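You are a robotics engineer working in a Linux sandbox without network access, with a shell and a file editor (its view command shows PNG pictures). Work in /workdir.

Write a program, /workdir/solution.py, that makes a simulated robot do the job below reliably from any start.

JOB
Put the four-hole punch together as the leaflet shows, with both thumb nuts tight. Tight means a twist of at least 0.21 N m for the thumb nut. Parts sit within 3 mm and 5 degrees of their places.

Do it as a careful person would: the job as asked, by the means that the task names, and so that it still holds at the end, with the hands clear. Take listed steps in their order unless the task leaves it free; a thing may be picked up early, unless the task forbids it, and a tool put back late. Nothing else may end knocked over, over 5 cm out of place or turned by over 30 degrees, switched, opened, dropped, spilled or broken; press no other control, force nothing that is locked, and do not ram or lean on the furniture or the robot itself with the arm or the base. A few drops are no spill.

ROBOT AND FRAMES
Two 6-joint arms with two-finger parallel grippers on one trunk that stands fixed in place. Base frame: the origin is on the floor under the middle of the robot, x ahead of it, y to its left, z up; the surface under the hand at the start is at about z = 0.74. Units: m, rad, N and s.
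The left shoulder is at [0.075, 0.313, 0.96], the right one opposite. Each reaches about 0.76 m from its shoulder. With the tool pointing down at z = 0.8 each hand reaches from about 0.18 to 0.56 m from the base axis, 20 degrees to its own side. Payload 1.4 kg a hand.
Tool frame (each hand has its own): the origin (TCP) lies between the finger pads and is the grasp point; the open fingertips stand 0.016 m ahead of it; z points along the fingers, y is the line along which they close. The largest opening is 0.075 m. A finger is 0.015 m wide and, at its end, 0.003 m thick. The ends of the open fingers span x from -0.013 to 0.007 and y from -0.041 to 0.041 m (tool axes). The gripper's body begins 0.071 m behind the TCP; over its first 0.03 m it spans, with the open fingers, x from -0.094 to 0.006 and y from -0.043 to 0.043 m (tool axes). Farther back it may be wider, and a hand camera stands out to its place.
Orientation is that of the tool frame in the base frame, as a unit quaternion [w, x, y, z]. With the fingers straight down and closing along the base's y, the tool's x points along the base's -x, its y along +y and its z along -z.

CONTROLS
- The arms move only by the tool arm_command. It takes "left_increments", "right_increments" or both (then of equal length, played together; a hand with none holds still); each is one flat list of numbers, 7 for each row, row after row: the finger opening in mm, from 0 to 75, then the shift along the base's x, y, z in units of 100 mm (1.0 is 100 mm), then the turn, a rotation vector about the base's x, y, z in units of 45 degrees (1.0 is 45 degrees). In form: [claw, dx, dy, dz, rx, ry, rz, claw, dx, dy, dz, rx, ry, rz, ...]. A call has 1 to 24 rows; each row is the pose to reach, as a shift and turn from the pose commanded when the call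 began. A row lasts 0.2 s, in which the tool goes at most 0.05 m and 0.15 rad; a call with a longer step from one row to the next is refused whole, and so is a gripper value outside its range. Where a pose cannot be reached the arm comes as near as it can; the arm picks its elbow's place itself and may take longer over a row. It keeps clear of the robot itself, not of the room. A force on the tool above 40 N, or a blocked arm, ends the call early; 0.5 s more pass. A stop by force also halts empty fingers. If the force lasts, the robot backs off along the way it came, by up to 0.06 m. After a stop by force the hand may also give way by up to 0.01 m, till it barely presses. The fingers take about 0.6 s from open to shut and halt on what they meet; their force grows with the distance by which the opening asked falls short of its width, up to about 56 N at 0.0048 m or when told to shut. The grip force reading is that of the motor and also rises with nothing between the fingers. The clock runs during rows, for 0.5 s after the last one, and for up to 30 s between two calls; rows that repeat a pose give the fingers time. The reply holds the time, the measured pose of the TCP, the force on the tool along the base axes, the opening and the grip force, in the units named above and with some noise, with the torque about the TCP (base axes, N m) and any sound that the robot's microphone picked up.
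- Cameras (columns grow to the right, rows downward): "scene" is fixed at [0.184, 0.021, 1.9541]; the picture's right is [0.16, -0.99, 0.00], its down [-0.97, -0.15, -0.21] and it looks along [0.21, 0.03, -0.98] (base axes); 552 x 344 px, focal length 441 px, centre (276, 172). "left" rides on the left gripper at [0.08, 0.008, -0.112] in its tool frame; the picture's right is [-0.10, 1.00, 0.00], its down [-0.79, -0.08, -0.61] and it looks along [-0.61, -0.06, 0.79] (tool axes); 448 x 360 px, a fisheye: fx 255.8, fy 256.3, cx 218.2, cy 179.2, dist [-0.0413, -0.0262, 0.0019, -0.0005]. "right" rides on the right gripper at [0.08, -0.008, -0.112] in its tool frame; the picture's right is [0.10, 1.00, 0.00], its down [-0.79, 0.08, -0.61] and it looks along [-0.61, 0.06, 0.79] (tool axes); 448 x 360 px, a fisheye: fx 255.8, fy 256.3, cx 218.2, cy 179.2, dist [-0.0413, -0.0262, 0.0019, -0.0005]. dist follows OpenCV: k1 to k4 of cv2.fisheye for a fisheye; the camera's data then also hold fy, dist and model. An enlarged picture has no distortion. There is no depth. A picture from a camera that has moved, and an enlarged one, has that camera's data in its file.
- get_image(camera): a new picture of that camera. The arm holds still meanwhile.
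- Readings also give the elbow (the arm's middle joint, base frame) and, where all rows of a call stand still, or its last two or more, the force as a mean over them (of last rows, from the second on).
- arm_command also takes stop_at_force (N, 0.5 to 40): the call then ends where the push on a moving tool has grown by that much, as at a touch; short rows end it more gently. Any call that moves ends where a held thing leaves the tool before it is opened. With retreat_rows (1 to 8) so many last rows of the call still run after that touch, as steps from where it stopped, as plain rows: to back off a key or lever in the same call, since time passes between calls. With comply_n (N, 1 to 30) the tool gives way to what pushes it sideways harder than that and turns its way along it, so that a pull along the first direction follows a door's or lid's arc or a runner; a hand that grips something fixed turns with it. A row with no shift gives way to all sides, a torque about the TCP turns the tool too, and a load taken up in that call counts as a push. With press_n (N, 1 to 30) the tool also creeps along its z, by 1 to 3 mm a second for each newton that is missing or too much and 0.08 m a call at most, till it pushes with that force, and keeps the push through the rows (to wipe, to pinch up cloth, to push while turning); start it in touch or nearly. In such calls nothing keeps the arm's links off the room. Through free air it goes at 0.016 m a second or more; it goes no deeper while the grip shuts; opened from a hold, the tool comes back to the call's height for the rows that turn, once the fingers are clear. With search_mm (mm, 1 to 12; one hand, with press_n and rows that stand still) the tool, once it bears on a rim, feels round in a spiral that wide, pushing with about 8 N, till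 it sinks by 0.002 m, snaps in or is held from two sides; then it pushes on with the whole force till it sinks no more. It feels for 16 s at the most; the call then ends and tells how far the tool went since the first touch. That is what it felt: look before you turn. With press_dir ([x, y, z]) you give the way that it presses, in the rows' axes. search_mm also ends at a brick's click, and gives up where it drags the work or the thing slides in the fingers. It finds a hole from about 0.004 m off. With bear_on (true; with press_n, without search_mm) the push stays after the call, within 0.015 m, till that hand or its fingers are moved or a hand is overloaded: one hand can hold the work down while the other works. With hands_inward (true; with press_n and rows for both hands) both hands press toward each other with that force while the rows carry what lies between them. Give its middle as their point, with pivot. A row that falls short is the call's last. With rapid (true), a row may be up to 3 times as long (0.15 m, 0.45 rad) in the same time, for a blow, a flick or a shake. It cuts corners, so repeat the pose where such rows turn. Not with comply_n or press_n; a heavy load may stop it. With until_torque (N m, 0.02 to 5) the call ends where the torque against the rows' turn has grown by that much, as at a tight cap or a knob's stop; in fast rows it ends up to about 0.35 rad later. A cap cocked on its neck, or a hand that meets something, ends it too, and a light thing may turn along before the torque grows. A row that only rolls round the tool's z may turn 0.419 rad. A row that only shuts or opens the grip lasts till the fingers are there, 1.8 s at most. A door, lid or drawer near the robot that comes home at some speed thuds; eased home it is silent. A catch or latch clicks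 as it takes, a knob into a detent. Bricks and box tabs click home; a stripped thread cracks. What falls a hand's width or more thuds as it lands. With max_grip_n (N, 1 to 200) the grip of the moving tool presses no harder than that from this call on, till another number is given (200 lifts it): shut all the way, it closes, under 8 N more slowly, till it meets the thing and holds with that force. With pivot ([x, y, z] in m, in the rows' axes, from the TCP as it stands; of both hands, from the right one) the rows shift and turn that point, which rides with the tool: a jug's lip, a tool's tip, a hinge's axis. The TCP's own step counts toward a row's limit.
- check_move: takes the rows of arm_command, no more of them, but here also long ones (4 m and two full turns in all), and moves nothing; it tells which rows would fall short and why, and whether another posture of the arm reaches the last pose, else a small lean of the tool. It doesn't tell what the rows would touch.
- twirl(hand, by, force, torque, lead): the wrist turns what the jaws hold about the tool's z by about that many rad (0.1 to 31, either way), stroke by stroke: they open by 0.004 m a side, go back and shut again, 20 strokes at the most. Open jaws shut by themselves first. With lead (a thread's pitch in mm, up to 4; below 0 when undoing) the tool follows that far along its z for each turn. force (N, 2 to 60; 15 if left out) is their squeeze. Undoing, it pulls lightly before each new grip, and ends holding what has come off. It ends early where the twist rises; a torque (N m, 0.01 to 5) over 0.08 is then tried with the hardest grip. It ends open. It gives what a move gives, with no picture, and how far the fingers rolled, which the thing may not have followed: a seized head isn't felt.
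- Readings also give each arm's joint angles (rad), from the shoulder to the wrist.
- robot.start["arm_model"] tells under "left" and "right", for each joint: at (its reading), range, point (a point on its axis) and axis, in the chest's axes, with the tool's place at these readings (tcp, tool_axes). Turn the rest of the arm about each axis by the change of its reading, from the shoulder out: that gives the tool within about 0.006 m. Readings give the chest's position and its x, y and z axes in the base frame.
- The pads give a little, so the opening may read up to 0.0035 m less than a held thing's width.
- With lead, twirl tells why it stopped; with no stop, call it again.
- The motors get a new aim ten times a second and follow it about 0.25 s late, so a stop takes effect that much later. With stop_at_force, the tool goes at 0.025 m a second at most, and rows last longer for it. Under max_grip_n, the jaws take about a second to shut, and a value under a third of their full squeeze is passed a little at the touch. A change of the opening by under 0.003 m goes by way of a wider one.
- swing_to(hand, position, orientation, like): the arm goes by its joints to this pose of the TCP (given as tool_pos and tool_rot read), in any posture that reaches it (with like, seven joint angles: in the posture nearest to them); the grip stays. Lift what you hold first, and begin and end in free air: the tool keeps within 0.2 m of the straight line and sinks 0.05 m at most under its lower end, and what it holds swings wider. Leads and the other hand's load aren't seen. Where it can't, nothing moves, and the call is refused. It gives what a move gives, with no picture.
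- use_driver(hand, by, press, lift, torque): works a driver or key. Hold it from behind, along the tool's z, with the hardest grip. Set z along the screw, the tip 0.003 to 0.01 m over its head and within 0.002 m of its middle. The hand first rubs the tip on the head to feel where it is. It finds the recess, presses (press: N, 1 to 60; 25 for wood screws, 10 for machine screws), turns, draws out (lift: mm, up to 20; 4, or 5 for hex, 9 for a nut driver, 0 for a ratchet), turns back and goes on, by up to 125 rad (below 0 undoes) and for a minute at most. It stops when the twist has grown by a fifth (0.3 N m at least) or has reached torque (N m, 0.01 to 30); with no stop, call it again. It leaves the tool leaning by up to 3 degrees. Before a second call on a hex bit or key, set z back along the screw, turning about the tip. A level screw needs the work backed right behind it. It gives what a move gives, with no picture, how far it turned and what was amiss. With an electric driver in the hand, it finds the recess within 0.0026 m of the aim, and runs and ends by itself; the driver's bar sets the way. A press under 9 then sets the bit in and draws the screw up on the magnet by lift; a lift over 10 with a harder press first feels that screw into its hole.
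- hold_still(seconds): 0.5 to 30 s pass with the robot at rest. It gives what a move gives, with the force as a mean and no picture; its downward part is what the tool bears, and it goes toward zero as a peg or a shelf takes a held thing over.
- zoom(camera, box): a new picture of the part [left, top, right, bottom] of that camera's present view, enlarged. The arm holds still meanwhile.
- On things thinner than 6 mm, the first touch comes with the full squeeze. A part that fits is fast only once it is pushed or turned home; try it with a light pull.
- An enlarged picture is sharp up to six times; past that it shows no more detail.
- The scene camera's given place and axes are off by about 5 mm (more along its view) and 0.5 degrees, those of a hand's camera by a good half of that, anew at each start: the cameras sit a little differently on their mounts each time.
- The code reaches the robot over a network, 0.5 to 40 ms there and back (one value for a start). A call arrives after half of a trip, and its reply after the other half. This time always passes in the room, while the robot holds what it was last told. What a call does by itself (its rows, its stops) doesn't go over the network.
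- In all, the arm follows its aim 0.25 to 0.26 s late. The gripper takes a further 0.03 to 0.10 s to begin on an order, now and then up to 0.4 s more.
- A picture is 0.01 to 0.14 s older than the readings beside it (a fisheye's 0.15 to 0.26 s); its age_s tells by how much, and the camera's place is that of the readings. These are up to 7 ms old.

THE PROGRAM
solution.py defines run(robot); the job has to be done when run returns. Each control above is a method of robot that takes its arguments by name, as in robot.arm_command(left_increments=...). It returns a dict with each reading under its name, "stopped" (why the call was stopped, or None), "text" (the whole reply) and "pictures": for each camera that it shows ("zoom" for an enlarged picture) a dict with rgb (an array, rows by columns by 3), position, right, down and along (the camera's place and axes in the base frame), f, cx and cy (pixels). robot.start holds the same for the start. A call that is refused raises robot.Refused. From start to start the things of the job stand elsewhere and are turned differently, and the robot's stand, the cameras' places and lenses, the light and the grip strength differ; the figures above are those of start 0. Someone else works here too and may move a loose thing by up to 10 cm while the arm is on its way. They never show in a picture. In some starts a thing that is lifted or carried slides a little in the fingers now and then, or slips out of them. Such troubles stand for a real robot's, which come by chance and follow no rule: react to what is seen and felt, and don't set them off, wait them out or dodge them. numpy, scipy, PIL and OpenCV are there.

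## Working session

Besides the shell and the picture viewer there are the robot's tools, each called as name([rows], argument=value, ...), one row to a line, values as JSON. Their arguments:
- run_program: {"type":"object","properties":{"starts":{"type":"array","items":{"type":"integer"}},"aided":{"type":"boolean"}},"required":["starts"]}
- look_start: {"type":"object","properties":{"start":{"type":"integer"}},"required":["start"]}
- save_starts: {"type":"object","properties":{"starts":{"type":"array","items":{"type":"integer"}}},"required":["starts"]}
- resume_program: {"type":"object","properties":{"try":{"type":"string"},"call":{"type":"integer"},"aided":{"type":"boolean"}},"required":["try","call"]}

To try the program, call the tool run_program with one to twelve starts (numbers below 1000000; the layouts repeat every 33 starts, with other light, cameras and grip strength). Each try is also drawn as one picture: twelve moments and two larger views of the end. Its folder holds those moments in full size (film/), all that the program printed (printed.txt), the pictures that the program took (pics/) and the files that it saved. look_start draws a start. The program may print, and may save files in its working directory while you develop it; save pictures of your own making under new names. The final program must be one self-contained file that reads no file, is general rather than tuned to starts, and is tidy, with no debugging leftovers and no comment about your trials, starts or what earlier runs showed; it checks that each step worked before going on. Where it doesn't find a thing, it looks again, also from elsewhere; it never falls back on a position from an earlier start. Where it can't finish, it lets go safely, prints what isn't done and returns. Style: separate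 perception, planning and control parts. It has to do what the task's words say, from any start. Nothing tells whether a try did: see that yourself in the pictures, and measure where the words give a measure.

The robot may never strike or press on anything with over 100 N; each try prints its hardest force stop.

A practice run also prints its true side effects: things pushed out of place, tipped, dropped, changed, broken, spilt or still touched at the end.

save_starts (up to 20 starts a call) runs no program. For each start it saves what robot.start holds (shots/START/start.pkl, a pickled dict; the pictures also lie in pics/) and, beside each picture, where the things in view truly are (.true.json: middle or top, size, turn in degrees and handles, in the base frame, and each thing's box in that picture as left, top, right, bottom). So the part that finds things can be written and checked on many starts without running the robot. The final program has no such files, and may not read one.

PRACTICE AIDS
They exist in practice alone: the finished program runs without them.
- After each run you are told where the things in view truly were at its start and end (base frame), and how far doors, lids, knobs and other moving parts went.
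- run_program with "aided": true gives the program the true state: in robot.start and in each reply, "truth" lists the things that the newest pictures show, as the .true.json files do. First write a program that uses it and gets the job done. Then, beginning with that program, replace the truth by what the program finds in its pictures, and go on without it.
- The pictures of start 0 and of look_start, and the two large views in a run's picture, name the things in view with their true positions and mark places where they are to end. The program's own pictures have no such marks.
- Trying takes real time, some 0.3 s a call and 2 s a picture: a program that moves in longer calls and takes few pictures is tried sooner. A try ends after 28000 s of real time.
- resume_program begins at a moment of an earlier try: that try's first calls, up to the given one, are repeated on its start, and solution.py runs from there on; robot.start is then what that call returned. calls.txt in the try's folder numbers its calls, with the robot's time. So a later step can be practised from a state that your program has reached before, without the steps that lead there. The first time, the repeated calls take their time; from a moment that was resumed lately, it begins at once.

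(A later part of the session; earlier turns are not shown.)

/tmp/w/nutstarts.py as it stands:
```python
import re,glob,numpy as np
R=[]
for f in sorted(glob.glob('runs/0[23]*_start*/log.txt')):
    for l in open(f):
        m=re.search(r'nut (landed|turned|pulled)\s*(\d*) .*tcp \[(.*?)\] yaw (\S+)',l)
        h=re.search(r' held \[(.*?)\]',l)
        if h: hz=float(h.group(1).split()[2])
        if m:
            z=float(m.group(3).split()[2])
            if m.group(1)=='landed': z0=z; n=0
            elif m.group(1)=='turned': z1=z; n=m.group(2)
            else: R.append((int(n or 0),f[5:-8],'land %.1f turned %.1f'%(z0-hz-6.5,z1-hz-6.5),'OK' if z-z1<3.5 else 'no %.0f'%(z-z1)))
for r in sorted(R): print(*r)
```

View /tmp/w/s.png

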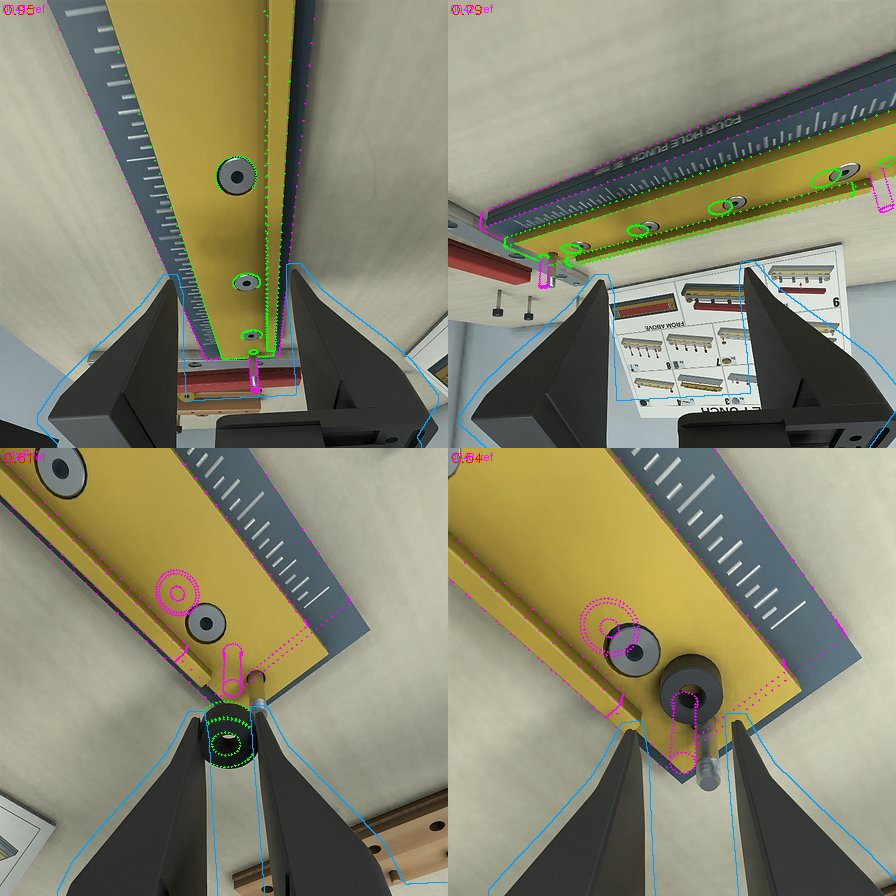

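```bash
cd /workdir && awk '$3>=787 && $3<=1030' runs/039_start7/log.txt | grep -v "blob\|cand\|nut stroke" | cut -c1-190 | head -150
```

```text
 1347  156  787  ref 0.78 1911 [ -3.4 -12.3  -2.   -1.   -2.1  -0.1] sd [2.4 3.9 2.2 0.3 0.3 0.3]
 1347  156  787  done guide bar 114 2 0.95 [30.4 -0.2  0.7 -1.  -0.3  0.1] True no truth
 1347  156  787 SEATED guide bar
 1347  156  787 PICK thumb nut right [ 438.  -449.7  747. ] tilt 0 cost 10.5 pitch 15 elbow 1.49 final
 1353  156  791   close 2 t1 1004 c0.93 e0.74 fit 0.84
 1353  156  791  delta [ 7.9 17.6 -0.   1.3 -0.2 -0.1] no truth
 1360  156  794  closed 0.0251 59.2 miss [-0.6 -0.1  0.5  1.3  0.   1.7]
 1362  156  796  held [-0.1 -0.  13.2] [  3.8 -21.6  -3.8  -2.4   0.2   2.9] 0.93 no truth
 1369  157  799  held [-2.4  0.2 16.1] [ 2.3 -7.3 -2.2 -0.1  0.   0. ] 0.91 no truth
 1369  157  800  ref 0.62 2553 [0.1 0.8 3.5 1.4 5.8 3.3] sd [2.  2.1 0.8 0.2 0.2 0.4]
 1376  157  802   nut landed open 25.1 grip 59.1 moment [0.02, 0.06, -0.01] tcp [ 4.3 -5.9 27.8] yaw -55.3
 1384  157  804   nut turned 16 open 25.1 grip 58.8 moment [-0.05, -0.08, -0.03] tcp [-0.6  6.1 26.5] yaw 94.6
 1385  157  805   nut pulled open 25.1 grip 58.9 moment [-0.02, 0.03, 0.0] tcp [-1.3  5.2 32.7] yaw 94.7
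 1396  157  809 LAG [  2.8 -18.9  32.3 -18.4  -4.   -2.1] elbow 0.32
 1396  157  809  held [-2.4  0.3 16.1] [ 1.6 -4.  -1.5 -0.3 -0.   0.7] 0.91 no truth
 1396  157  810 LAG [  2.8 -18.9  32.3 -18.4  -4.   -2.1] elbow 0.32
 1396  157  810  ref 0.61 2354 [-1.2 -6.7 -0.7  1.2 -1.6  1.5] sd [2.1 2.1 0.8 0.1 0.2 0.4]
 1402  157  812   nut landed open 25.1 grip 59.2 moment [-0.02, 0.0, -0.02] tcp [ 2.9 -3.3 26.7] yaw -55.3
 1408  157  813   nut felt open 25.1 grip 58.9 moment [0.06, -0.03, 0.03] tcp [-8.7 -3.  21.9] yaw -55.5
 1415  157  815   nut turned 16 open 25.1 grip 59.3 moment [-0.03, -0.06, -0.01] tcp [ 3.4 -1.2 22.9] yaw 93.9
 1417  157  816   nut pulled open 25.1 grip 58.5 moment [0.07, -0.03, 0.02] tcp [ 3.3 -4.6 27.9] yaw 93.6
 1427  157  820  held [-2.7  0.3 16.8] [ 1.5 -1.4 -1.4  0.   0.   0. ] 0.90 no truth
 1427  157  821  ref 0.62 2298 [-0.9 -1.6  1.8 -0.6  0.6  0.1] sd [2.4 2.2 0.8 0.1 0.2 0.5]
 1434  157  823   nut landed open 25.1 grip 58.9 moment [-0.02, 0.06, 0.03] tcp [ 4.9 -6.1 26.2] yaw -60.2
 1440  157  824   nut felt open 25.1 grip 59.4 moment [0.04, 0.01, -0.03] tcp [ 2.5 -5.4 25.5] yaw -60.2
 1447  157  826   nut turned 16 open 25.1 grip 59.6 moment [0.07, 0.11, 0.02] tcp [-2.8  3.4 22.6] yaw 95.1
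 1448  157  827   nut pulled open 25.1 grip 59.3 moment [0.12, -0.31, -0.06] tcp [-2.9  2.6 22.6] yaw 95.4
 1450  157  828   nut h 5.1
 1586  158  883   reply arm_command ['stopped in row 10 (right hand): the torque grew by the amount asked; the commanded pose is now the measured one']
 1586  158  883   nut stopped open 25.8 grip 13.4 moment [-0.03, -0.03, 0.02] tcp [-6.2 -2.3 21.2] yaw -175.1
 1594  158  889   reply arm_command ['stopped in row 2 (right hand): the held thing left the tool; the commanded pose is now the measured one']
 1594  158  889   nut setback the right arm was stopped: stopped in row 2 (right hand): the held thing left the tool; the commanded pose is now the measured one
 1602  158  894   reply arm_command ['stopped in row 3 (right hand): the torque grew by the amount asked; the commanded pose is now the measured one']
 1602  158  894   nut stopped open 26.1 grip 14.8 moment [-0.02, -0.02, 0.02] tcp [-0.9 -5.1 18.7] yaw -89.9
 1614  158  906   twists [0.21, 0.27, 0.24, 0.26, 0.42, 0.36, 0.39, 0.44]
 1614  158  906   nut tight open 26.7 grip 58.6 moment [0.04, -0.12, 0.44] tcp [ 0.3 -7.8 22.3] yaw -75.3
 1614  158  906   nut turns 5.7
 1620  158  910  ref 0.79 1659 [ 1.8 10.7 -5.2 -0.2 -0.4 -3. ] sd [1.8 1.6 0.8 0.1 0.1 0.3]
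 1624  158  911 DESYNC [-4.5 10.4 -1.6 -0.4  0.3 -1.2] [0.3 0.5 1.7 0.1 0.1 0.1] [0.3 0.5 1.6 0.2 0.1 0.1]
 1624  158  913  ref 0.60 1237 [ 1.3 -3.2 -4.  -0.2 -0.9 -3.3] sd [1.4 2.2 1.9 0.3 0.1 0.2]
 1624  159  913  seat wide 0.71 -> 0.71 [-20.3 -16.7   0.    0.3  -0.5   0.2] [-20.3 -16.7   0.    0.3  -0.5   0.2]
 1624  159  913  done thumb nut 125 2 0.71 [-20.3 -16.7   0.    0.3  -0.5   0.2] True no truth
 1624  159  913 SEATED thumb nut
 1624  160  913 PICK thumb nut right [ 423.2 -311.5  751.4] tilt 28 cost 7.8 pitch 17 elbow 1.76 relay
 1630  160  917   close 2 t28 875 c0.93 e0.73 fit 0.90
 1630  160  917  delta [-14.5  20.3 -10.7   2.4   0.8  -3.8] no truth
 1638  160  920  closed 0.0258 59.1 miss [ 3.8  1.6  1.3 -0.5  0.7 -4.4]
 1640  160  922  held [ 2.   0.  18.8] [-0.3  5.7  0.5 -2.1  0.3  1.5] 0.93 no truth
 1643  161  924  held [-0.1  0.3 20.3] [ 0.  -3.3 -0.1 -0.2  0.   0.3] 0.87 no truth
 1656  161  930 PICK thumb nut left [288.  -34.  746.5] tilt 0 cost 2.2 pitch 0 elbow 1.35 final
 1664  161  935   close 2 t0 701 c0.81 e0.72 fit 0.41
 1664  163  935   close 2 t0 984 c0.91 e0.74 fit 0.86
 1664  163  935  delta [ -3.1  -0.1   0.   -3.8 -15.4   1. ] no truth
 1664  163  935 SETBACK the thumb nut lies differently
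 1670  163  938 PICK thumb nut left [284.2 -49.4 747.5] tilt 0 cost 2.2 pitch 0 elbow 1.25 final
 1676  164  942   close 2 t1 980 c0.93 e0.71 fit 0.87
 1676  164  942  delta [-12.6   3.   -0.   -1.2  -0.7  -0.4] no truth
 1683  164  945  closed 0.0262 58.8 miss [-5.8 -3.5  0.7  1.5 -3.1  1.3]
 1685  164  947  held [-3.   0.  12.3] [ 0.7 -0.3  0.   0.6 -0.2  0.1] 0.90 no truth
 1689  164  948   reply arm_command ['stopped in row 19 (left hand): the held thing left the tool; the commanded pose is now the measured one']
 1689  164  948 SETBACK the left arm was stopped: stopped in row 19 (left hand): the held thing left the tool; the commanded pose is now the measured one
 1689  164  948  lost at [389.8  64.5 820.5] from [283.1 -50.  747. ] opening 0.0
 1693  164  951 PICK thumb nut left [389.8  64.5 746.5] tilt 0 cost 2.2 pitch 0 elbow 1.47 final
 1695  164  952 DESYNC [ 1.7  9.8 -6.4 -1.  -1.  -2.1] [-0.5  0.6  1.3  0.9  0.   1.1] [-0.6  0.6  1.3  0.9  0.   1. ]
 1702  166  960  around [ -7.3 -46.3   4.9] tilt 0 no truth
 1702  166  960 SETBACK the thumb nut lies differently
 1706  166  963 PICK thumb nut left [382.5  18.3 751.4] tilt 0 cost 2.2 pitch 0 elbow 1.31 final
 1713  166  967   close 2 t1 952 c0.88 e0.78 fit 0.76
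 1713  166  967  delta [-3.   0.7 -0.   8.8 -0.9 -5.5] no truth
 1720  166  970  closed 0.0264 58.8 miss [-2.2  0.3  1.8  0.2  0.1  1.3]
 1722  166  972  held [ 0.2  0.  12.2] [  2.7 -14.3   0.2  -0.8  -0.2   5.2] 0.78 no truth
 1730  166  975  in hand wide 0.66 -> 0.73 [-0.5 -3.4 -0.  -0.   0.  -0.2]
 1730  166  975  held [-0.6 -0.2 17.3] [ -1.8 -58.3  -0.6  -0.4  -0.1  -0.2] 0.66 no truth
 1730  167  976  ref 0.85 838 [-2.2  7.4  0.3  2.1  2.9 -0.1] sd [2.8 2.  1.4 0.2 0.2 0.4]
 1736  167  978   nut landed open 26.4 grip 59.4 moment [0.0, 0.02, 0.02] tcp [-5.2  1.9 26.5] yaw -73.9
 1744  167  980   nut turned 18 open 26.4 grip 58.8 moment [0.06, 0.02, 0.01] tcp [-1.4 -1.7 22.8] yaw 45.9
 1745  167  981   nut pulled open 26.4 grip 59.7 moment [0.03, -0.05, 0.04] tcp [-2.  -0.8 30.1] yaw 45.9
 1755  167  985  in hand wide 0.73 -> 0.82 [ 1.7 46.5  0.2  0.2 -0.   0. ]
 1755  167  985  held [-0.6 -0.3 17.2] [ 1.7 38.5  0.3 -0.2 -0.   0.4] 0.73 no truth
 1755  167  986  ref 0.91 868 [-1.4  7.  -5.1  0.1 -1.5 -0.5] sd [2.8 1.9 1.4 0.2 0.2 0.5]
 1762  167  988   nut landed open 26.4 grip 59.1 moment [0.03, 0.03, 0.0] tcp [-4.   2.1 27. ] yaw -73.8
 1767  167  989   nut felt open 26.4 grip 59.4 moment [0.01, 0.02, 0.02] tcp [-10.8   3.5  27.5] yaw -74.1
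 1775  167  991   nut turned 18 open 26.4 grip 59.1 moment [0.03, -0.01, 0.03] tcp [ 0.   1.9 27.8] yaw 46.2
 1776  167  992   nut pulled open 26.4 grip 58.6 moment [0.0, 0.02, -0.01] tcp [ 0.2  2.5 35.4] yaw 46.2
 1786  167  996  in hand wide 0.66 -> 0.66 [ -3.  -34.7  -0.8  -0.3  -0.1   0.2]
 1786  167  996  held [-1.  -0.3 17.6] [ -2.8 -37.3  -0.8  -0.1  -0.   -0.1] 0.66 no truth
 1786  168  997  ref 0.89 885 [-0.1  3.3 -1.4 -0.3 -0.2 -0.2] sd [2.8 1.8 1.4 0.2 0.2 0.4]
 1792  168  999   nut landed open 26.4 grip 58.8 moment [0.01, 0.0, 0.02] tcp [-3.9 -0.9 27.2] yaw -74.0
 1798  168 1000   nut felt open 26.4 grip 59.0 moment [-0.03, -0.01, 0.02] tcp [-4.9  2.3 27.3] yaw -73.9
 1806  168 1002   nut turned 18 open 25.9 grip 59.1 moment [0.02, -0.02, -0.01] tcp [-1.  -0.7 22.8] yaw 46.2
 1807  168 1003   nut pulled open 25.9 grip 59.4 moment [0.01, -0.03, -0.01] tcp [-0.9 -0.2 27.7] yaw 46.1
 1816  168 1007  held [-0.9 -0.4 17.6] [ 0.3 46.6  0.   0.4  0.1 -0.3] 0.77 no truth
 1816  168 1008  ref 0.93 826 [-0.5 -0.3  0.6  0.4  0.1  0.3] sd [2.8 1.8 1.4 0.2 0.2 0.4]
 1823  168 1010   nut landed open 25.9 grip 58.5 moment [0.02, 0.03, 0.02] tcp [-3.1 -1.9 26.9] yaw -74.0
 1828  168 1011   nut felt open 25.9 grip 59.5 moment [0.0, 0.01, 0.02] tcp [-7.7 -0.7 27.3] yaw -73.9
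 1836  168 1013   nut turned 18 open 25.9 grip 59.1 moment [0.04, 0.0, -0.01] tcp [-0.9 -0.6 22.3] yaw 51.4
 1837  168 1014   nut pulled open 25.9 grip 58.9 moment [0.03, -0.02, 0.04] tcp [-0.6  1.5 28.4] yaw 51.4
 1847  168 1018  held [-0.8 -0.3 17.3] [-0.2  8.1 -0.   0.3  0.1 -0.4] 0.77 no truth
 1847  168 1019  ref 0.95 809 [ 0.4 -0.3 -0.3 -0.2 -0.4 -0.3] sd [2.7 1.8 1.4 0.2 0.2 0.4]
 1853  168 1021   nut landed open 25.9 grip 58.4 moment [-0.01, 0.02, -0.01] tcp [-3.5  4.1 27.2] yaw -74.0
 1858  168 1022   nut felt open 25.9 grip 58.7 moment [-0.03, 0.11, 0.0] tcp [-26.1   5.5  16.7] yaw -74.5
 1866  168 1024   nut turned 18 open 25.9 grip 58.7 moment [-0.04, -0.06, 0.02] tcp [ 7.  -0.4 27.9] yaw 50.8
 1868  168 1025   nut pulled open 25.9 grip 59.1 moment [0.02, 0.0, 0.02] tcp [ 9.6 -1.4 35.8] yaw 50.8
 1877  168 1028 SETBACK the thumb nut doesn't take on its thread
 1879  168 1030  held [-0.5 -0.2 16.9] [-1.7  6.3 -0.1  0.3  0.1 -0.5] 0.75 no truth
```

```bash
cd /workdir && python3 /tmp/w/nutstarts.py 2>&1 | grep -v "^18 " | paste - - | head -50; grep -n "nut \(landed\|felt\|turned\|pulled\)" runs/039_start18/log.txt runs/039_start13/log.txt | cut -c1-170 | sed 's/runs.039_//; s/open.*moment/m/'
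```

```text
5 039_start1 land 8.4 turned 8.5 no 10	6 029_start9 land 12.2 turned 17.3 no 18
6 029_start9 land 16.0 turned 12.5 no 4	6 029_start9 land 9.3 turned 12.7 no 15
6 035_start16 land 6.9 turned 5.7 no 11	6 035_start16 land 7.0 turned 7.3 no 11
7 035_start16 land 7.0 turned 6.7 no 10	7 035_start16 land 7.9 turned 8.1 no 10
7 039_start16 land 8.2 turned 8.2 no 9	8 039_start16 land 7.6 turned 7.7 no 10
8 039_start16 land 7.7 turned 4.8 OK	15 035_start8 land 6.4 turned 2.3 OK
15 035_start8 land 6.7 turned 6.9 no 6	16 029_start9 land 1.3 turned -3.1 OK
16 029_start9 land 7.7 turned 5.5 OK	16 030_start7 land 4.9 turned -0.5 OK
16 039_start7 land 2.9 turned -0.7 OK	16 039_start7 land 4.1 turned 0.3 no 5
16 039_start7 land 5.2 turned 3.9 no 6	17 029_start7 land 7.1 turned 5.8 OK
17 035_start11 land 7.0 turned 6.7 no 4	17 035_start11 land 7.4 turned 3.2 OK
17 035_start7 land 6.1 turned 4.6 OK	17 039_start9 land -2.2 turned -1.8 no 6
17 039_start9 land -2.7 turned -1.6 no 5	17 039_start9 land 0.1 turned -1.6 no 6
17 039_start9 land 4.5 turned 0.8 no 8	17 039_start9 land 4.8 turned 4.9 no 7
start18/log.txt:224:  609   68  415   nut landed m [0.05, 0.06, -0.05] tcp [-2.2 -0.6 26.5] yaw -55.1
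start18/log.txt:225:  617   68  417   nut turned 18 m [0.02, 0.06, 0.03] tcp [ 0.7  2.  26.6] yaw 70.3
start18/log.txt:226:  618   69  418   nut pulled m [0.0, -0.01, 0.03] tcp [-0.4  4.5 34. ] yaw 70.7
start18/log.txt:229:  634   69  425   nut landed m [-0.04, 0.05, -0.02] tcp [-4.   0.8 25.5] yaw -55.1
start18/log.txt:230:  640   69  426   nut felt m [-0.06, -0.05, -0.01] tcp [-4.8 -3.4 21.8] yaw -55.3
start18/log.txt:231:  648   69  428   nut turned 18 m [0.04, -0.02, -0.01] tcp [-4.2 13.2 22.1] yaw 70.8
start18/log.txt:232:  650   69  429   nut pulled m [0.05, -0.03, -0.03] tcp [-3.8 16.3 32.4] yaw 70.7
start18/log.txt:235:  665   69  436   nut landed m [0.05, 0.06, -0.03] tcp [-1.1 -1.7 25. ] yaw -54.9
start18/log.txt:236:  671   69  437   nut felt m [0.06, 0.09, -0.01] tcp [-1.4 -1.  25.1] yaw -54.8
start18/log.txt:237:  679   69  439   nut turned 18 m [-0.06, -0.21, -0.01] tcp [-4.3  3.7 22.3] yaw 70.9
start18/log.txt:238:  680   69  440   nut pulled m [0.07, -0.22, -0.06] tcp [-5.5  4.6 22.9] yaw 71.1
start18/log.txt:273:  887   73  543   nut landed m [0.06, -0.02, 0.03] tcp [-1.5 -2.8 25.1] yaw -94.7
start18/log.txt:274:  895   73  545   nut turned 18 m [-0.07, 0.09, 0.07] tcp [ 0.9  1.7 25. ] yaw 35.2
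start18/log.txt:275:  896   73  546   nut pulled m [0.01, -0.06, 0.05] tcp [ 0.1  1.3 25.9] yaw 35.3
start13/log.txt:245:  654   76  407   nut landed m [-0.01, 0.02, 0.0] tcp [-1.9 -0.9 25.7] yaw -62.7
start13/log.txt:246:  662   76  409   nut turned 18 m [0.02, 0.09, 0.05] tcp [ 0.7 -1.  25.9] yaw 56.9
start13/log.txt:247:  663   76  410   nut pulled m [-0.01, -0.03, 0.01] tcp [ 1.1 -0.4 34.6] yaw 57.0
start13/log.txt:250:  679   76  417   nut landed m [0.03, 0.05, -0.02] tcp [-3.7  1.9 25.5] yaw -62.9
start13/log.txt:251:  684   76  418   nut felt m [0.03, -0.04, 0.01] tcp [-6.   1.2 25.6] yaw -63.0
start13/log.txt:252:  692   76  420   nut turned 18 m [0.02, 0.04, 0.0] tcp [-0.4  0.6 25.1] yaw 56.9
start13/log.txt:253:  694   76  421   nut pulled m [0.01, 0.03, 0.02] tcp [-0.9 -0.8 32. ] yaw 56.8
start13/log.txt:257:  710   77  428   nut landed m [0.02, 0.06, -0.02] tcp [-1.1 -2.8 25.8] yaw -62.9
start13/log.txt:258:  715   77  429   nut felt m [0.04, -0.06, 0.0] tcp [-1.2 -2.3 25.9] yaw -62.9
start13/log.txt:259:  723   77  431   nut turned 18 m [0.01, -0.1, -0.03] tcp [-2.3  1.8 22.5] yaw 57.7
start13/log.txt:260:  724   77  432   nut pulled m [0.05, -0.26, 0.01] tcp [-3.4  3.5 23. ] yaw 57.9
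start13/log.txt:302:  914   82  525   nut landed m [0.06, -0.09, 0.03] tcp [ 0.5 -1.5 26.8] yaw -30.7
start13/log.txt:303:  922   82  527   nut turned 18 m [0.13, 0.0, -0.01] tcp [-2.6  2.  27.2] yaw 99.4
start13/log.txt:304:  924   82  528   nut pulled m [0.19, -0.31, -0.01] tcp [-2.7  0.3 27.4] yaw 99.4
```

```bash
cd /workdir && cat src/g_arm.py
```

```text
from f_plan import *  #DBG


# =============================================================================
# Control: one arm
# =============================================================================

class Setback(Exception):
    """Something went wrong that another try may put right."""


class Stopped(Setback):
    """The robot ended a move early."""


def picture_pose(picture):
    """The pose of a picture's camera as the robot gives it."""
    left, _, right = np.linalg.svd(np.array([picture["right"], picture["down"], picture["along"]], float).T)
    return pose(left @ right, picture["position"])


class Arm:
    """Moves one arm by true poses, and takes pictures with its camera."""

    ROW_SHIFT, ROW_TURN, ROWS = 45 * MM, 0.13, 24
    DITHER = np.array([0.6, 0.7, -0.8, 1.0, 0.8, 0.8])
    FULL_GRIP = 200
    SLACK = np.array([0.0055, 0.0065, 0.0065, 0.008, 0.008, 0.006])
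    STIFFNESS = np.array([80.0, 80.0, 80.0, 10.0, 10.0, 10.0])

    def __init__(self, robot, side):
        self.robot, self.side = robot, side
        self.reply = robot.start
        self.lens = robot.start["pictures"][side]
        self.kinematics = Kinematics(robot.start["arm_model"][side], robot.start["chest position"])
        self.given_mount = inverse(self.read) @ picture_pose(self.lens)
        self.model = ArmModel(self.kinematics, self.given_mount)
        self.outward = np.sign(self.kinematics.shoulder[1])
        self.rest = pose(tool_rotation(1.45 * self.outward, 0), [0.1, 0.6 * self.outward, 1.0])
        self.aim, self.goal, self.grip = self.read, self.tool, OPEN
        self.burden, self.trim, self.adrift = 0.0, np.zeros(6), False

    def reading(self, name):
        return self.reply[f"{self.side}_{name}"]

    @property
    def read(self):
        rotation = Rotation.from_quat(self.reading("tool_rot"), scalar_first=True)
        return pose(rotation.as_matrix(), self.reading("tool_pos"))

    @property
    def tool(self):
        return self.model.true(self.read)

    @property
    def opening(self):
        return self.reading("gripper_width")

    # -- moving ---------------------------------------------------------------

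    def aims(self, tools, push=np.zeros(3), extra=0.0):
        """What to command so that the soft joints stand at true tool poses and exert a push.

        The extra is added to the joints' angles.
        """
        postures = self.model.posture(tools)
        torques = self.kinematics.jacobian(postures)[..., 3:] @ (push + self.burden * UP)[..., None]
        postures = postures + torques[..., 0] / self.STIFFNESS + self.trim + extra
        return self.kinematics.forward(self.kinematics.allowed(postures))

    def call(self, control, **arguments):
        try:
            self.reply = control(**arguments)
        except self.robot.Refused as refusal:
            raise Setback(f"the {self.side} arm's move was refused: {refusal}") from refusal
        if self.reply["stopped"] or "out of reach" in self.reply["text"]:
            self.aim, self.goal, self.adrift = self.read, self.tool, True
            raise Stopped(f"the {self.side} arm was stopped: {self.reply['stopped'] or 'a pose is out of reach'}")

    def play(self, aims, goal, grip=None, **options):
        """Run rows through aims that lead to a true pose."""
        self.grip = self.grip if grip is None else grip
        for first in range(0, len(aims), self.ROWS):
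            chunk = np.asarray(aims[first:first + self.ROWS])
            twists = twist_between(self.aim, chunk)
            rows = np.c_[np.full(len(chunk), self.grip / MM), twists[:, 3:] * 10, twists[:, :3] * 4 / np.pi]
            self.call(self.robot.arm_command, **{f"{self.side}_increments": rows.ravel().tolist()}, **options)
            self.aim = chunk[-1]
        self.goal = goal

    def swing(self, goal):
        """Go by the joints to a true pose; this also tells the robot afresh where the aim is."""
        aim = self.aims(goal)
        quaternion = Rotation.from_matrix(aim[:3, :3]).as_quat(scalar_first=True)
        self.call(self.robot.swing_to, hand=self.side, position=aim[:3, 3].tolist(), orientation=quaternion.tolist(),
                  like=self.kinematics.readings(self.kinematics.backward(aim)).tolist())
        self.aim, self.goal, self.adrift = aim, goal, False

    def paced(self, path, speeds):
        """Rows along a dense path of aims that start and end gently."""
        path = np.concatenate([self.aim[None], path])
        twists = twist_between(path[:-1], path[1:])
        cost = np.maximum(np.linalg.norm(twists[:, 3:], axis=1) / np.minimum(self.ROW_SHIFT, 0.2 * speeds),
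                          np.linalg.norm(twists[:, :3], axis=1) / self.ROW_TURN)
        way = np.r_[0, np.cumsum(cost + 1e-9)]
        pace = np.ones(int(np.ceil(way[-1])) + 1)
        pace[[0, -1]] = 0.5
        marks = np.cumsum(pace) / pace.sum() * way[-1]
        index = np.clip(np.searchsorted(way, marks) - 1, 0, len(twists) - 1)
        part = (marks - way[index]) / (way[index + 1] - way[index])
        return twisted(path[index], twists[index] * part[:, None])

    def follow(self, path, speed=0.15, grip=None, settle=False, press=0.0, **options):
        """Move along a dense path of true poses, pressing down with a force, and come to rest.

        To settle, every joint is rocked ever less about its aim, so that friction leaves it there.
        """
        outstretched = self.model.outstretched(path)
        rows = self.paced(self.aims(path, -press * UP), np.where(outstretched, min(speed, 0.09), speed))
        rocking = 0.015 * np.repeat((-1.0) ** np.arange(8) * np.linspace(1, 0.25, 8), 2) if settle else [0.0]
        rocking = np.r_[rocking, np.zeros(5 if outstretched[-10:].any() else 1)]
        rest = self.aims(path[-1], -press * UP, np.outer(rocking, self.DITHER))
        self.play(np.concatenate([rows, rest]), path[-1], grip, **options)

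    def glide(self, goal, speed=0.08, **options):
        """Move straight to a true pose."""
        self.follow(line(self.goal, goal), speed, **options)

    def rise(self, height, speed=0.08, **options):
        self.glide(raised(self.goal, height), speed, **options)

    def trace(self, tools, pushes=np.zeros(3), **options):
        """Go through true poses, one in each row, aiming ahead by what the joints' friction keeps back."""
        postures = self.kinematics.allowed(self.model.posture(np.concatenate([self.goal[None], tools])))
        lead = self.SLACK * np.clip(np.gradient(postures, axis=0)[1:] / 5e-4, -1, 1)
        aims = self.aims(tools, pushes, lead)
        self.play(np.concatenate([aims, aims[-1:]]), tools[-1], **options)

    def land(self, goal, speed=0.04, press=0.0):
        """Move straight and closely to a true pose nearby, ending with a push."""
        twist = twist_between(self.goal, goal)
        rows = 2 + int(max(np.linalg.norm(twist[3:]) / (0.2 * speed), np.linalg.norm(twist[:3]) / 0.05))
        parts = np.arange(1, rows + 1)[:, None] / rows
        self.trace(twisted(self.goal, parts * twist), -press * parts ** 3 * UP)

    def travel(self, goal, relief, load=None, **options):
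        """Go over everything on the table to a true pose; the load is a part at its pose in the tool frame."""
        points = [Gripper.finger_skin(OPEN), Gripper.body_skin(self.model.mount)]
        if load:
            points.append(carry(load.place, load.shape.skin))
        path = route(self.model, relief, self.goal, goal, np.vstack(points))
        self.follow(path, 0.17 if load else 0.22, **options)
        lag = self.kinematics.backward(self.aim) - self.kinematics.backward(self.read)
        if self.adrift or np.abs(lag).max() > 0.12:
            log('DESYNC', twist_between(self.aim, self.read) * 1e3, self.kinematics.backward(self.aim), self.kinematics.backward(self.read))  #DBG
            self.swing(goal)

    def park(self, relief):
        if np.linalg.norm(self.goal[:3, 3] - self.rest[:3, 3]) > 0.08:
            self.travel(self.rest, relief)

    def pause(self, seconds=0.5):
        self.reply = self.robot.hold_still(seconds=seconds)

    def set_grip(self, grip, **options):
        self.play([self.aim], self.goal, grip, **options)

    def balance(self):
        """Make up for what a load still draws the settled joints off their aim."""
        miss = self.kinematics.allowed(self.model.posture(self.goal)) - self.kinematics.backward(self.read)
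        log('balance', miss * 1e3, 'weight', self.burden + miss[1:4] * self.STIFFNESS[1:4] / self.kinematics.jacobian(self.model.posture(self.goal))[1:4, 5])  #DBG
        if strain(self.model, self.goal) < 8:
            self.trim = self.trim + miss.clip(-0.05, 0.05)

    def feel(self, touch, pivot, radius, press, drag, swing=0.0, rows=47):
        """Rub a held part on its seat in a widening spiral, so that it drops in.

        The tool pose of the first touch is given; the part also swings about the upright through the pivot.
        The push leans ahead by the drag that the rubbing is expected to meet.
        """
        row = np.arange(rows)
        size = np.clip(np.minimum((row + 1) / (rows - 4), (rows - 2 - row) / 3), 0, 1)
        shifts = radius * size[:, None] * about(2, row * 2 * np.pi / 9)[..., 0]
        turns = shift(pivot) @ pose(about(2, swing * size * np.sin(row * 2 * np.pi / 5.6))) @ shift(-pivot)
        drags = drag * unit(np.gradient(shifts, axis=0)) * (size > 0)[:, None]
        self.trace(shift(shifts) @ turns @ touch, drags - press * UP)

    def wiggle(self, goal, size, press, rows=0):
        """Move slowly down to a true pose, to and fro in ever new directions, so that a sliding part doesn't catch."""
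        twist = twist_between(self.goal, goal)
        rows = max(rows, 4 + int(np.linalg.norm(twist[3:]) / (1.3 * MM)))
        row = np.arange(1, rows + 1)
        sizes = size * np.sin(row * 2 * np.pi / 5) * (row < rows - 1)
        shifts = sizes[:, None] * about(2, 0.15 * row - goal[2, 3] / (6 * MM))[..., 0]
        parts = np.minimum(row * 1.3 * MM / np.linalg.norm(twist[3:]), 1)
        self.trace(shift(shifts) @ twisted(self.goal, parts[:, None] * twist), -press * UP)

    def release(self, opening):
        """Take all strain off the joints where they stand, and open the fingers."""
        self.burden, self.trim = 0.0, np.zeros(6)
        self.glide(self.tool, 0.05)
        self.set_grip(opening, max_grip_n=self.FULL_GRIP)

    # -- looking --------------------------------------------------------------

    def zoom(self, box):
        return self.robot.zoom(camera=self.side, box=[float(edge) for edge in box])["pictures"]["zoom"]

    def shoot(self, boxes):
        pictures = [self.zoom(box) for box in boxes]
        read = picture_pose(pictures[-1]) @ inverse(self.given_mount)
        if np.abs(self.kinematics.backward(self.aim) - self.kinematics.backward(read) - self.trim).max() > 0.03: log('LAG', (self.kinematics.backward(self.aim) - self.kinematics.backward(read)) * 1e3, 'elbow %.2f' % self.kinematics.backward(self.aim)[2])  #DBG
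        return Shot(self.model, self.kinematics.backward(read), self.opening, pictures)

    def box_around(self, point, width):
        """The square of the fisheye picture that takes in so wide a field around a point."""
        x, y, z = carry(inverse(self.tool @ self.model.mount), point)
        angle = min(np.arctan2(np.hypot(x, y), z), 1.2)
        bent = angle * np.polyval(np.r_[self.lens["dist"][::-1], 1], angle ** 2)
        middle = np.array([self.lens["cx"], self.lens["cy"]]) + self.lens["f"] * bent * unit(np.array([x, y]))
        size = np.array(np.shape(self.lens["rgb"])[1::-1])
        half = np.clip(self.lens["f"] * np.arctan2(width / 2, np.linalg.norm([x, y, z])), 38, 140)
        middle = np.clip(middle, half, size - half)
        return np.r_[middle - half, middle + half]

    def look(self, point, width):
        return self.shoot([self.box_around(point, width)])

    def pose_at(self, bearing, radius, height, yaw, pitch):
        """A tool pose given from the shoulder, with angles counted toward the arm's own side."""
        x, y, _ = self.kinematics.shoulder + radius * about(2, self.outward * bearing)[:, 0]
        return pose(tool_rotation(self.outward * (bearing + yaw), pitch), [x, y, height])
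```

```bash
cd /workdir && grep -n "NUT\b\|NUT =\|^BASE\|^STUDS\|^HOLES\|^PIN\|^SPRING\|^COLLAR\|^GUIDE\|^DIE\|^HANDLE\|^BED" -A3 src/b_shapes.py | cut -c1-170 | head -90; for s in 9 16; do grep "nut \(landed\|felt\|turned\|pulled\|h \|turns\)\|SETBACK\|PICK thumb" runs/039_start$s/log.txt | cut -c1-170 | sed 's/runs.039_//; s/open.*moment/m/'; done
```

```text
173:HOLES = (-120, -40, 40, 120)
174:STUDS = (-158, 158)
175:BASE = Kind("base", Shape([(-180, 180, -58, 32, 0, 18)], [(x, 0, 18, 66, 3.95) for x in STUDS],
176-                          [(x, 0, 18, 5.3) for x in HOLES]), (BLUE,), 1, 90 * MM)
177:BED = Kind("paper bed", Shape([(-172, 172, -36, 22, 0, 10), (-140, 140, 14.3, 22, 10, 18.5)], (),
178-                              [(x, 0, 10, 9.85) for x in HOLES] + [(x, 0, 10, 4.8) for x in STUDS]),
179-           (YELLOW, WOOD), 1, 58 * MM, 2.5 * MM, weight=2.0)
180:GUIDE = Kind("guide bar", Shape([(-172, 172, -13, 13, 0, 16)], (),
181-                                [(x, 0, 16, 9) for x in HOLES] + [(x, 0, 13, 3.3) for x in HOLES]
182-                                + [(x, 0, 16, 4.8) for x in STUDS]),
183-             (STEEL, BLACK, BLUE), 1, 26 * MM, 3 * MM, True, weight=3.0)
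184:HANDLE = Kind("handle bar", Shape([(-138, 138, -15.5, 15.5, 0, 20)]), (RED, WOOD), 1, 31 * MM, 3 * MM, True,
185-              weight=1.5)
186-
187-# The frame of a small part lies in the middle of its lower face, with z along its axis.
188:DIE = Kind("die", Shape((), [(0, 0, 0, 7, 5), (0, 0, 7, 17, 9.1)], [(0, 0, 0, 3.15), (0, 0, 17, 3.15)],
189-                        bevels=[(0.8, 0), (0.6, 0.6)]), (STEEL, BLACK), 4, 18 * MM, 10 * MM)
190:COLLAR = Kind("collar", Shape((), [(0, 0, 0, 12, 11)], [(0, 0, 0, 5.1), (0, 0, 12, 5.1)], bevels=0.4),
191-              (BLACK, STEEL), 2, 22 * MM, 3 * MM, True)
192:NUT = Kind("thumb nut", Shape((), [(0, 0, 0, 4, 8), (0, 0, 4, 13, 14)], [(0, 0, 0, 4.2), (0, 0, 13, 4.2)],
193-                              bevels=[(0, 0), (0, 0.6)]), (YELLOW, WOOD, BLACK), 2, 28 * MM, 4 * MM)
194:SPRING = Kind("spring", Shape((), [(0, 0, 0, 26, 7.4)], bevels=0.4), (YELLOW, WOOD, BLACK), 4, 15 * MM, 11 * MM, True)
195:PIN = Kind("pin", Shape((), [(0, 0, 0, 37, 3), (0, 0, 37, 49, 7.9)], bevels=[(0.9, 0), (0, 1.3)]),
196-           (BLACK, STEEL), 4, 16 * MM, 39 * MM)
197-BARS = (BASE, BED, GUIDE, HANDLE)
198:SMALL_PARTS = (DIE, COLLAR, NUT, SPRING, PIN)
199-
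200-# What else stands on the table.
201-SLOTS = (-50, 0, 50, 100)
--
203:DIE_RACK = Kind("die rack", Shape([PLATE, (-75, 125, -41, -6.5, 5, 13)], [(x, 25, 5, 22, 3.5) for x in SLOTS],
204-                                  [(x, -24, 13, 5.3) for x in SLOTS]), (WOOD,))
205:PIN_RACK = Kind("pin rack", Shape([PLATE, (-75, 125, -17, 17, 5, 27)], (), [(x, 0, 27, 3.4) for x in SLOTS]),
206-                (WOOD,))
207-LEAFLET = Kind("leaflet", Shape([(0, 3, -210, 210, 0, 297)], lines=(
208-    [((0, -200, z), (0, 200, z)) for z in (94, 186)] + [((0, y, 94), (0, y, 280)) for y in (-100.5, 0, 100.5)]
  545   85  336 PICK thumb nut right [ 361.3 -447.9  750.1] tilt 0 cost 1.1 pitch 0 elbow 1.60 final
  552   86  340 SETBACK the thumb nut lies differently
  558   89  343 PICK thumb nut right [ 363.1 -449.1  746.7] tilt 36 cost 11.9 pitch 51 elbow 2.50 final
  585   90  357   nut landed m [0.03, 0.09, 0.01] tcp [ 3.4 -6.2 28.9] yaw -52.3
  593   90  359   nut turned 17 m [-0.02, -0.02, 0.0] tcp [ 1.6  7.2 29. ] yaw 82.9
  594   90  360   nut pulled m [-0.01, 0.01, 0.04] tcp [ 0.9  6.8 36.2] yaw 82.9
  610   90  367   nut landed m [0.0, 0.02, 0.0] tcp [ 1.5 -4.8 29.2] yaw -52.4
  615   90  368   nut felt m [0.04, -0.08, 0.02] tcp [ 9.8  2.2 26.6] yaw -51.2
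  623   90  370   nut turned 17 m [0.03, -0.05, 0.01] tcp [-8.6 11.6 25.5] yaw 83.8
  624   90  371   nut pulled m [0.02, -0.04, 0.0] tcp [-8.9 13.2 33.7] yaw 84.4
  640   90  378   nut landed m [-0.02, 0.05, -0.01] tcp [ 1.8 -7.9 22.1] yaw -52.6
  646   90  379   nut felt m [0.0, 0.02, 0.02] tcp [-0.1 -7.6 22.2] yaw -52.6
  653   91  381   nut turned 17 m [0.0, 0.0, 0.03] tcp [-2.   6.4 23.2] yaw 83.1
  655   91  382   nut pulled m [-0.03, -0.02, 0.02] tcp [-2.1  8.  27.8] yaw 83.3
  670   91  389   nut landed m [0.01, 0.03, 0.0] tcp [ 4.  -8.1 24.7] yaw -52.5
  676   91  390   nut felt m [-0.03, 0.01, 0.01] tcp [-1.9 -8.5 21.2] yaw -52.8
  683   91  392   nut turned 17 m [0.0, -0.03, -0.01] tcp [ 0.4  5.2 23. ] yaw 83.1
  684   91  393   nut pulled m [0.02, -0.02, 0.0] tcp [ 0.2  7.  28.5] yaw 83.4
  700   91  400   nut landed m [-0.02, -0.01, 0.02] tcp [-1.7 -4.1 22.4] yaw -52.5
  705   91  401   nut felt m [0.03, -0.05, 0.01] tcp [-16.   -7.8  15.1] yaw -53.7
  713   91  403   nut turned 17 m [0.0, -0.03, 0.0] tcp [-4.7  9.  22.8] yaw 83.3
  714   91  404   nut pulled m [0.0, 0.0, -0.01] tcp [-4.7 10.3 28.4] yaw 83.8
  724   91  407 SETBACK the thumb nut doesn't take on its thread
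  767   97  465 PICK thumb nut right [350.   -0.  746.5] tilt 0 cost 1.2 pitch 0 elbow 1.32 final
  796   97  479   nut landed m [0.01, -0.05, 0.03] tcp [-2.3 -2.3 25.2] yaw -45.7
  804   97  481   nut turned 18 m [-0.07, -0.11, 0.06] tcp [-3.   1.5 22.3] yaw 75.1
  805   97  482   nut pulled m [-0.01, -0.38, 0.01] tcp [-4.  2. 23.] yaw 75.6
  807   97  483   nut h 4.6
  934   98  541   nut turns 5.3
  943  100  548 PICK thumb nut right [ 729.5 -329.2  746.3] tilt 180 cost 16.8 pitch 53 elbow 0.72 relay
  951  103  552 SETBACK the thumb nut lies differently
  959  105  555 PICK thumb nut right [ 727.4 -332.4  743.8] tilt 1 cost 12.9 pitch 52 elbow 0.61 relay
 1002  109  574 PICK thumb nut left [318.  134.  746.5] tilt 0 cost 1.3 pitch 0 elbow 1.79 final
 1029  109  588   nut landed m [-0.02, 0.01, -0.01] tcp [-2.5 -1.7 28. ] yaw -89.2
 1037  109  590   nut turned 18 m [0.01, 0.17, 0.02] tcp [ 2.9  0.3 25.4] yaw 35.8
 1038  109  591   nut pulled m [-0.1, -0.23, -0.01] tcp [ 1.9  0.6 26.3] yaw 35.5
 1040  109  592   nut h 3.9
 1167  110  648   nut turns 5.2
  251  108  188 SETBACK the die lies differently
  432  115  282 SETBACK the right arm was stopped: stopped in row 7 (right hand): the held thing left the tool; the commanded pose is now the measured one
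  440  116  290 SETBACK the paper bed has gone from its place
  475  140  342 SETBACK no paper bed is within reach
  757  155  501 SETBACK the right arm was stopped: stopped in row 8 (right hand): the held thing left the tool; the commanded pose is now the measured one
  765  155  509 SETBACK the guide bar has gone from its place
  851  165  591 PICK thumb nut right [ 380.1 -417.7  746.1] tilt 0 cost 1.4 pitch 0 elbow 1.69 final
  881  165  606   nut landed m [0.14, -0.07, 0.0] tcp [ 0.2 -0.  26.9] yaw -52.3
  890  165  608   nut turned 18 m [-0.08, 0.28, 0.0] tcp [-0.3 -0.2 26.7] yaw 72.6
  891  165  609   nut pulled m [0.13, -0.14, 0.0] tcp [-0.9 -1.8 27.5] yaw 72.3
  892  165  610   nut h 4.2
 1017  166  665   nut turns 5.2
 1024  167  672 PICK thumb nut right [ 396.6 -718.8  748.9] tilt 0 cost 13.5 pitch 8 elbow 0.70 final
 1057  168  687   nut landed m [0.02, -0.04, 0.01] tcp [-1.4 -1.2 29.6] yaw -129.2
 1060  168  688   nut turned 7 m [0.01, 0.0, 0.04] tcp [-0.3  0.3 29.6] yaw 145.8
 1062  168  689   nut pulled m [0.03, 0.01, -0.03] tcp [ 1.4 -0.5 38.8] yaw 145.5
 1073  169  695   nut landed m [0.01, -0.05, 0.04] tcp [-0.6  0.6 28.6] yaw -129.1
 1078  169  696   nut felt m [0.03, 0.05, 0.0] tcp [-3.2  7.8 27.4] yaw -129.2
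 1082  169  697   nut turned 8 m [0.02, -0.02, 0.01] tcp [ 7.7  4.6 27.3] yaw 140.3
 1090  169  701 SETBACK the fingers missed the thumb nut on its stud
 1094  169  704 PICK thumb nut right [ 220.5 -192.2  812.5] tilt 0 cost 12.0 pitch 0 elbow 2.22 final
 1107  176  712 SETBACK the thumb nut lies differently
 1113  178  715 PICK thumb nut right [ 214.9 -111.5  751.7] tilt 0 cost 24.9 pitch 8 elbow 2.09 final
 1118  178  719 SETBACK the thumb nut lies differently
 1123  180  722 PICK thumb nut right [ 222.1 -100.1  748.2] tilt 0 cost 16.3 pitch 8 elbow 2.09 final
 1148  181  736   nut landed m [0.05, 0.01, -0.04] tcp [-0.4  0.6 28.3] yaw -127.1
 1152  181  737   nut turned 8 m [-0.03, 0.05, 0.0] tcp [ 0.1 -0.8 28.4] yaw 142.5
 1153  181  738   nut pulled m [0.01, 0.01, -0.02] tcp [ 0.3 -0.8 38.4] yaw 142.4
 1165  181  744   nut landed m [-0.02, 0.03, -0.01] tcp [ 0.9  2.4 27.4] yaw -127.3
 1170  181  745   nut felt m [0.09, 0.04, 0.01] tcp [ 0.9 11.2 27.3] yaw -127.7
 1174  181  746   nut turned 8 m [0.03, -0.03, 0.02] tcp [11.   0.7 25.7] yaw 142.5
 1182  181  750 SETBACK the fingers missed the thumb nut on its stud
 1186  183  753 PICK thumb nut right [ 220.5 -192.7  812.5] tilt 0 cost 13.2 pitch 8 elbow 2.19 final
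 1204  188  760 SETBACK the fingers missed the thumb nut
 1238  192  812 PICK thumb nut right [ 233.5 -105.5  747. ] tilt 0 cost 22.4 pitch 7 elbow 1.89 final
 1264  193  826   nut landed m [0.04, -0.02, -0.03] tcp [-0.  -0.3 28.5] yaw -129.4
 1268  193  827   nut turned 8 m [-0.09, -0.01, 0.05] tcp [ 0.8 -1.6 25.6] yaw 140.2
 1269  193  828   nut pulled m [0.13, -0.1, 0.03] tcp [ 0.3 -2.2 26.3] yaw 140.1
 1270  193  829   nut h 4.4
 1503  194  967   nut turns 5.8
 1534  195  993   nut turns 4.0
 1848  225 1160 SETBACK the pin lies differently
 1862  228 1168 SETBACK the pin lies differently
 1873  228 1175 SETBACK the pin lies differently
```

```bash
cd /workdir && awk '$3>=260 && $3<=440' runs/039_start17/log.txt | grep -v "blob\|cand\|nut stroke" | cut -c1-200 | head -70; grep errors runs/039_start17/log.txt
```

```text
  359   66  260  ref 0.71 1005 [ 8.5  7.4 -2.9 -1.   1.9  0.8] sd [2.5 1.7 2.6 0.4 0.2 0.3]
  359   66  260  done collar 49 2 0.80 [ 0.7 -8.6  0.   0.2 -0.2 -0.1] True truth [ 338. -104.  774.] tilt 0 yaw -90.0 err [-0.8 -3.1  3.4]
  359   66  260 SEATED collar
  359   67  260 PICK collar left [785.3 345.5 745.2] tilt 0 cost 2.3 pitch 55 elbow 0.62 rake
  370   67  265   close 2 t0 617 c0.88 e0.67 fit 0.88
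  370   68  265  delta [-5.8  9.6 -0.   1.8 -0.9 -1.9] truth [785. 346. 746.] tilt 0 yaw -164.0 err [ 2.1 -1.3 -2.7]
  381   68  269  raked [-44.3  -7.8  -0. ] [-0.1  5.7  2.7 -1.8 -1.5 -4.8] [1.6, 0.3, -0.7]
  384   69  271 PICK collar left [748.7 337.9 743.3] tilt 1 cost 54.6 pitch 40 elbow 0.57 rake
  401   69  280 LAG [  1.5   7.9 -31.8  17.2  -6.   -5.5] elbow 0.43
  401   70  280  around [24.6 13.8  7.4] tilt 0 truth [783. 345. 746.] tilt 0 yaw -164.0 err [-9.7  6.7  4.7]
  401   70  280 SETBACK the collar lies differently
  407   71  283 PICK collar left [773.3 351.7 750.7] tilt 0 cost -3.5 pitch 60 elbow 0.52 rake
  413   71  287   close 2 t1 589 c0.82 e0.67 fit 0.66
  413   73  287   close 2 t0 699 c0.90 e0.66 fit 0.81
  413   73  287  delta [ 8.6  3.  -0.  12.  -6.3 -8.5] truth [783. 345. 746.] tilt 0 yaw -164.0 err [ 2.3  0.4 -3.8]
  413   73  287 SETBACK the collar lies differently
  421   73  290 SETBACK no collar is within reach
  450   86  339 found collar [781.3 345.8 745.6] tilt 0 truth [783. 345. 746.] tilt 0 yaw -164.0 err [-1.7  0.8 -0.4]
  450   87  339 PICK collar left [781.3 345.8 745.6] tilt 0 cost 1.0 pitch 50 elbow 0.52 rake
  474   87  344   close 2 t0 654 c0.92 e0.67 fit 0.86
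  474   87  344  delta [-5.9 10.5 -0.   3.7 -2.5 -2.5] truth [783. 345. 746.] tilt 0 yaw -164.0 err [ 2.  -1.7 -2.9]
  485   87  348  raked [-44.3  -7.8  -0. ] [ 3.3  7.4  2.4 -1.6 -0.7 -4.1] [1.5, 0.8, -0.4]
  488   87  350 SETBACK no collar is within reach
  518  105  399 found collar [781.1 344.4 745.5] tilt 0 truth [781. 345. 746.] tilt 0 yaw -164.0 err [ 0.1 -0.6 -0.5]
  518  105  399 found pin [305.5  -8.5 755.8] tilt 71 truth [ 477. -324.  770.] tilt 0 yaw -175.0 err [-171.5  315.5  -14.2]
  518  106  399 PICK collar left [781.1 344.4 745.5] tilt 0 cost 0.9 pitch 50 elbow 0.52 rake
  546  106  404   close 2 t0 631 c0.86 e0.68 fit 0.89
  546  106  404  delta [-7.8  9.3 -0.   2.5 -0.3 -2.2] truth [781. 345. 746.] tilt 0 yaw -164.0 err [ 2.6 -0.8 -2.7]
  557  106  408  raked [-44.3  -7.8  -0. ] [ 2.9  5.7  1.2 -2.2 -1.9 -3.4] [1.3, 0.3, -0.6]
  560  107  410 PICK collar left [745.2 337.4 743.3] tilt 1 cost 54.1 pitch 40 elbow 0.64 rake
  577  108  418  raked [-42.3 -15.4  -0. ] [ 2.2  8.3 -0.  -0.8 -0.7 -2.4] [1.6, -0.5, -0.8]
  580  109  420 PICK collar left [708.6 324.1 743.3] tilt 1 cost 52.0 pitch 30 elbow 0.63 rake
  584  109  422 LAG [  5.9  16.4 -37.   19.2  -4.7  -6.4] elbow 0.46
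  591  110  428  around [58.7 10.2  7.3] tilt 0 truth [776. 345. 746.] tilt 0 yaw -162.0 err [ -8.7 -10.7   4.5]
  591  110  428 SETBACK the collar lies differently
  597  111  431 PICK collar left [767.3 334.3 750.5] tilt 0 cost 20.5 pitch 52 elbow 0.41 relay
  606  111  435   close 2 t0 588 c0.84 e0.66 fit 0.93
  606  111  435  delta [ 0.3  4.4 -0.  12.1  7.2 -7.5] truth [776. 345. 746.] tilt 0 yaw -162.0 err [ 3.4 -3.5 -3. ]
  606  111  435 SETBACK the collar lies differently
  612  112  438 SETBACK no collar is within reach
   66   56  108 errors [ -0.6  -2.4   0.8  45.3 -19.  -17.   20.7  14.5  17.9  11.3   3.5  -4.    1.4  -4.3   1.2   1.3  -1.3  -2.3]
   66   56  108 errors [  0.9  -2.3   5.9  36.6 -38.8  55.4  25.9  14.3  15.5   7.6   7.1  -1.9   5.   -2.4  -1.4   0.3   0.7  -0.6]
```

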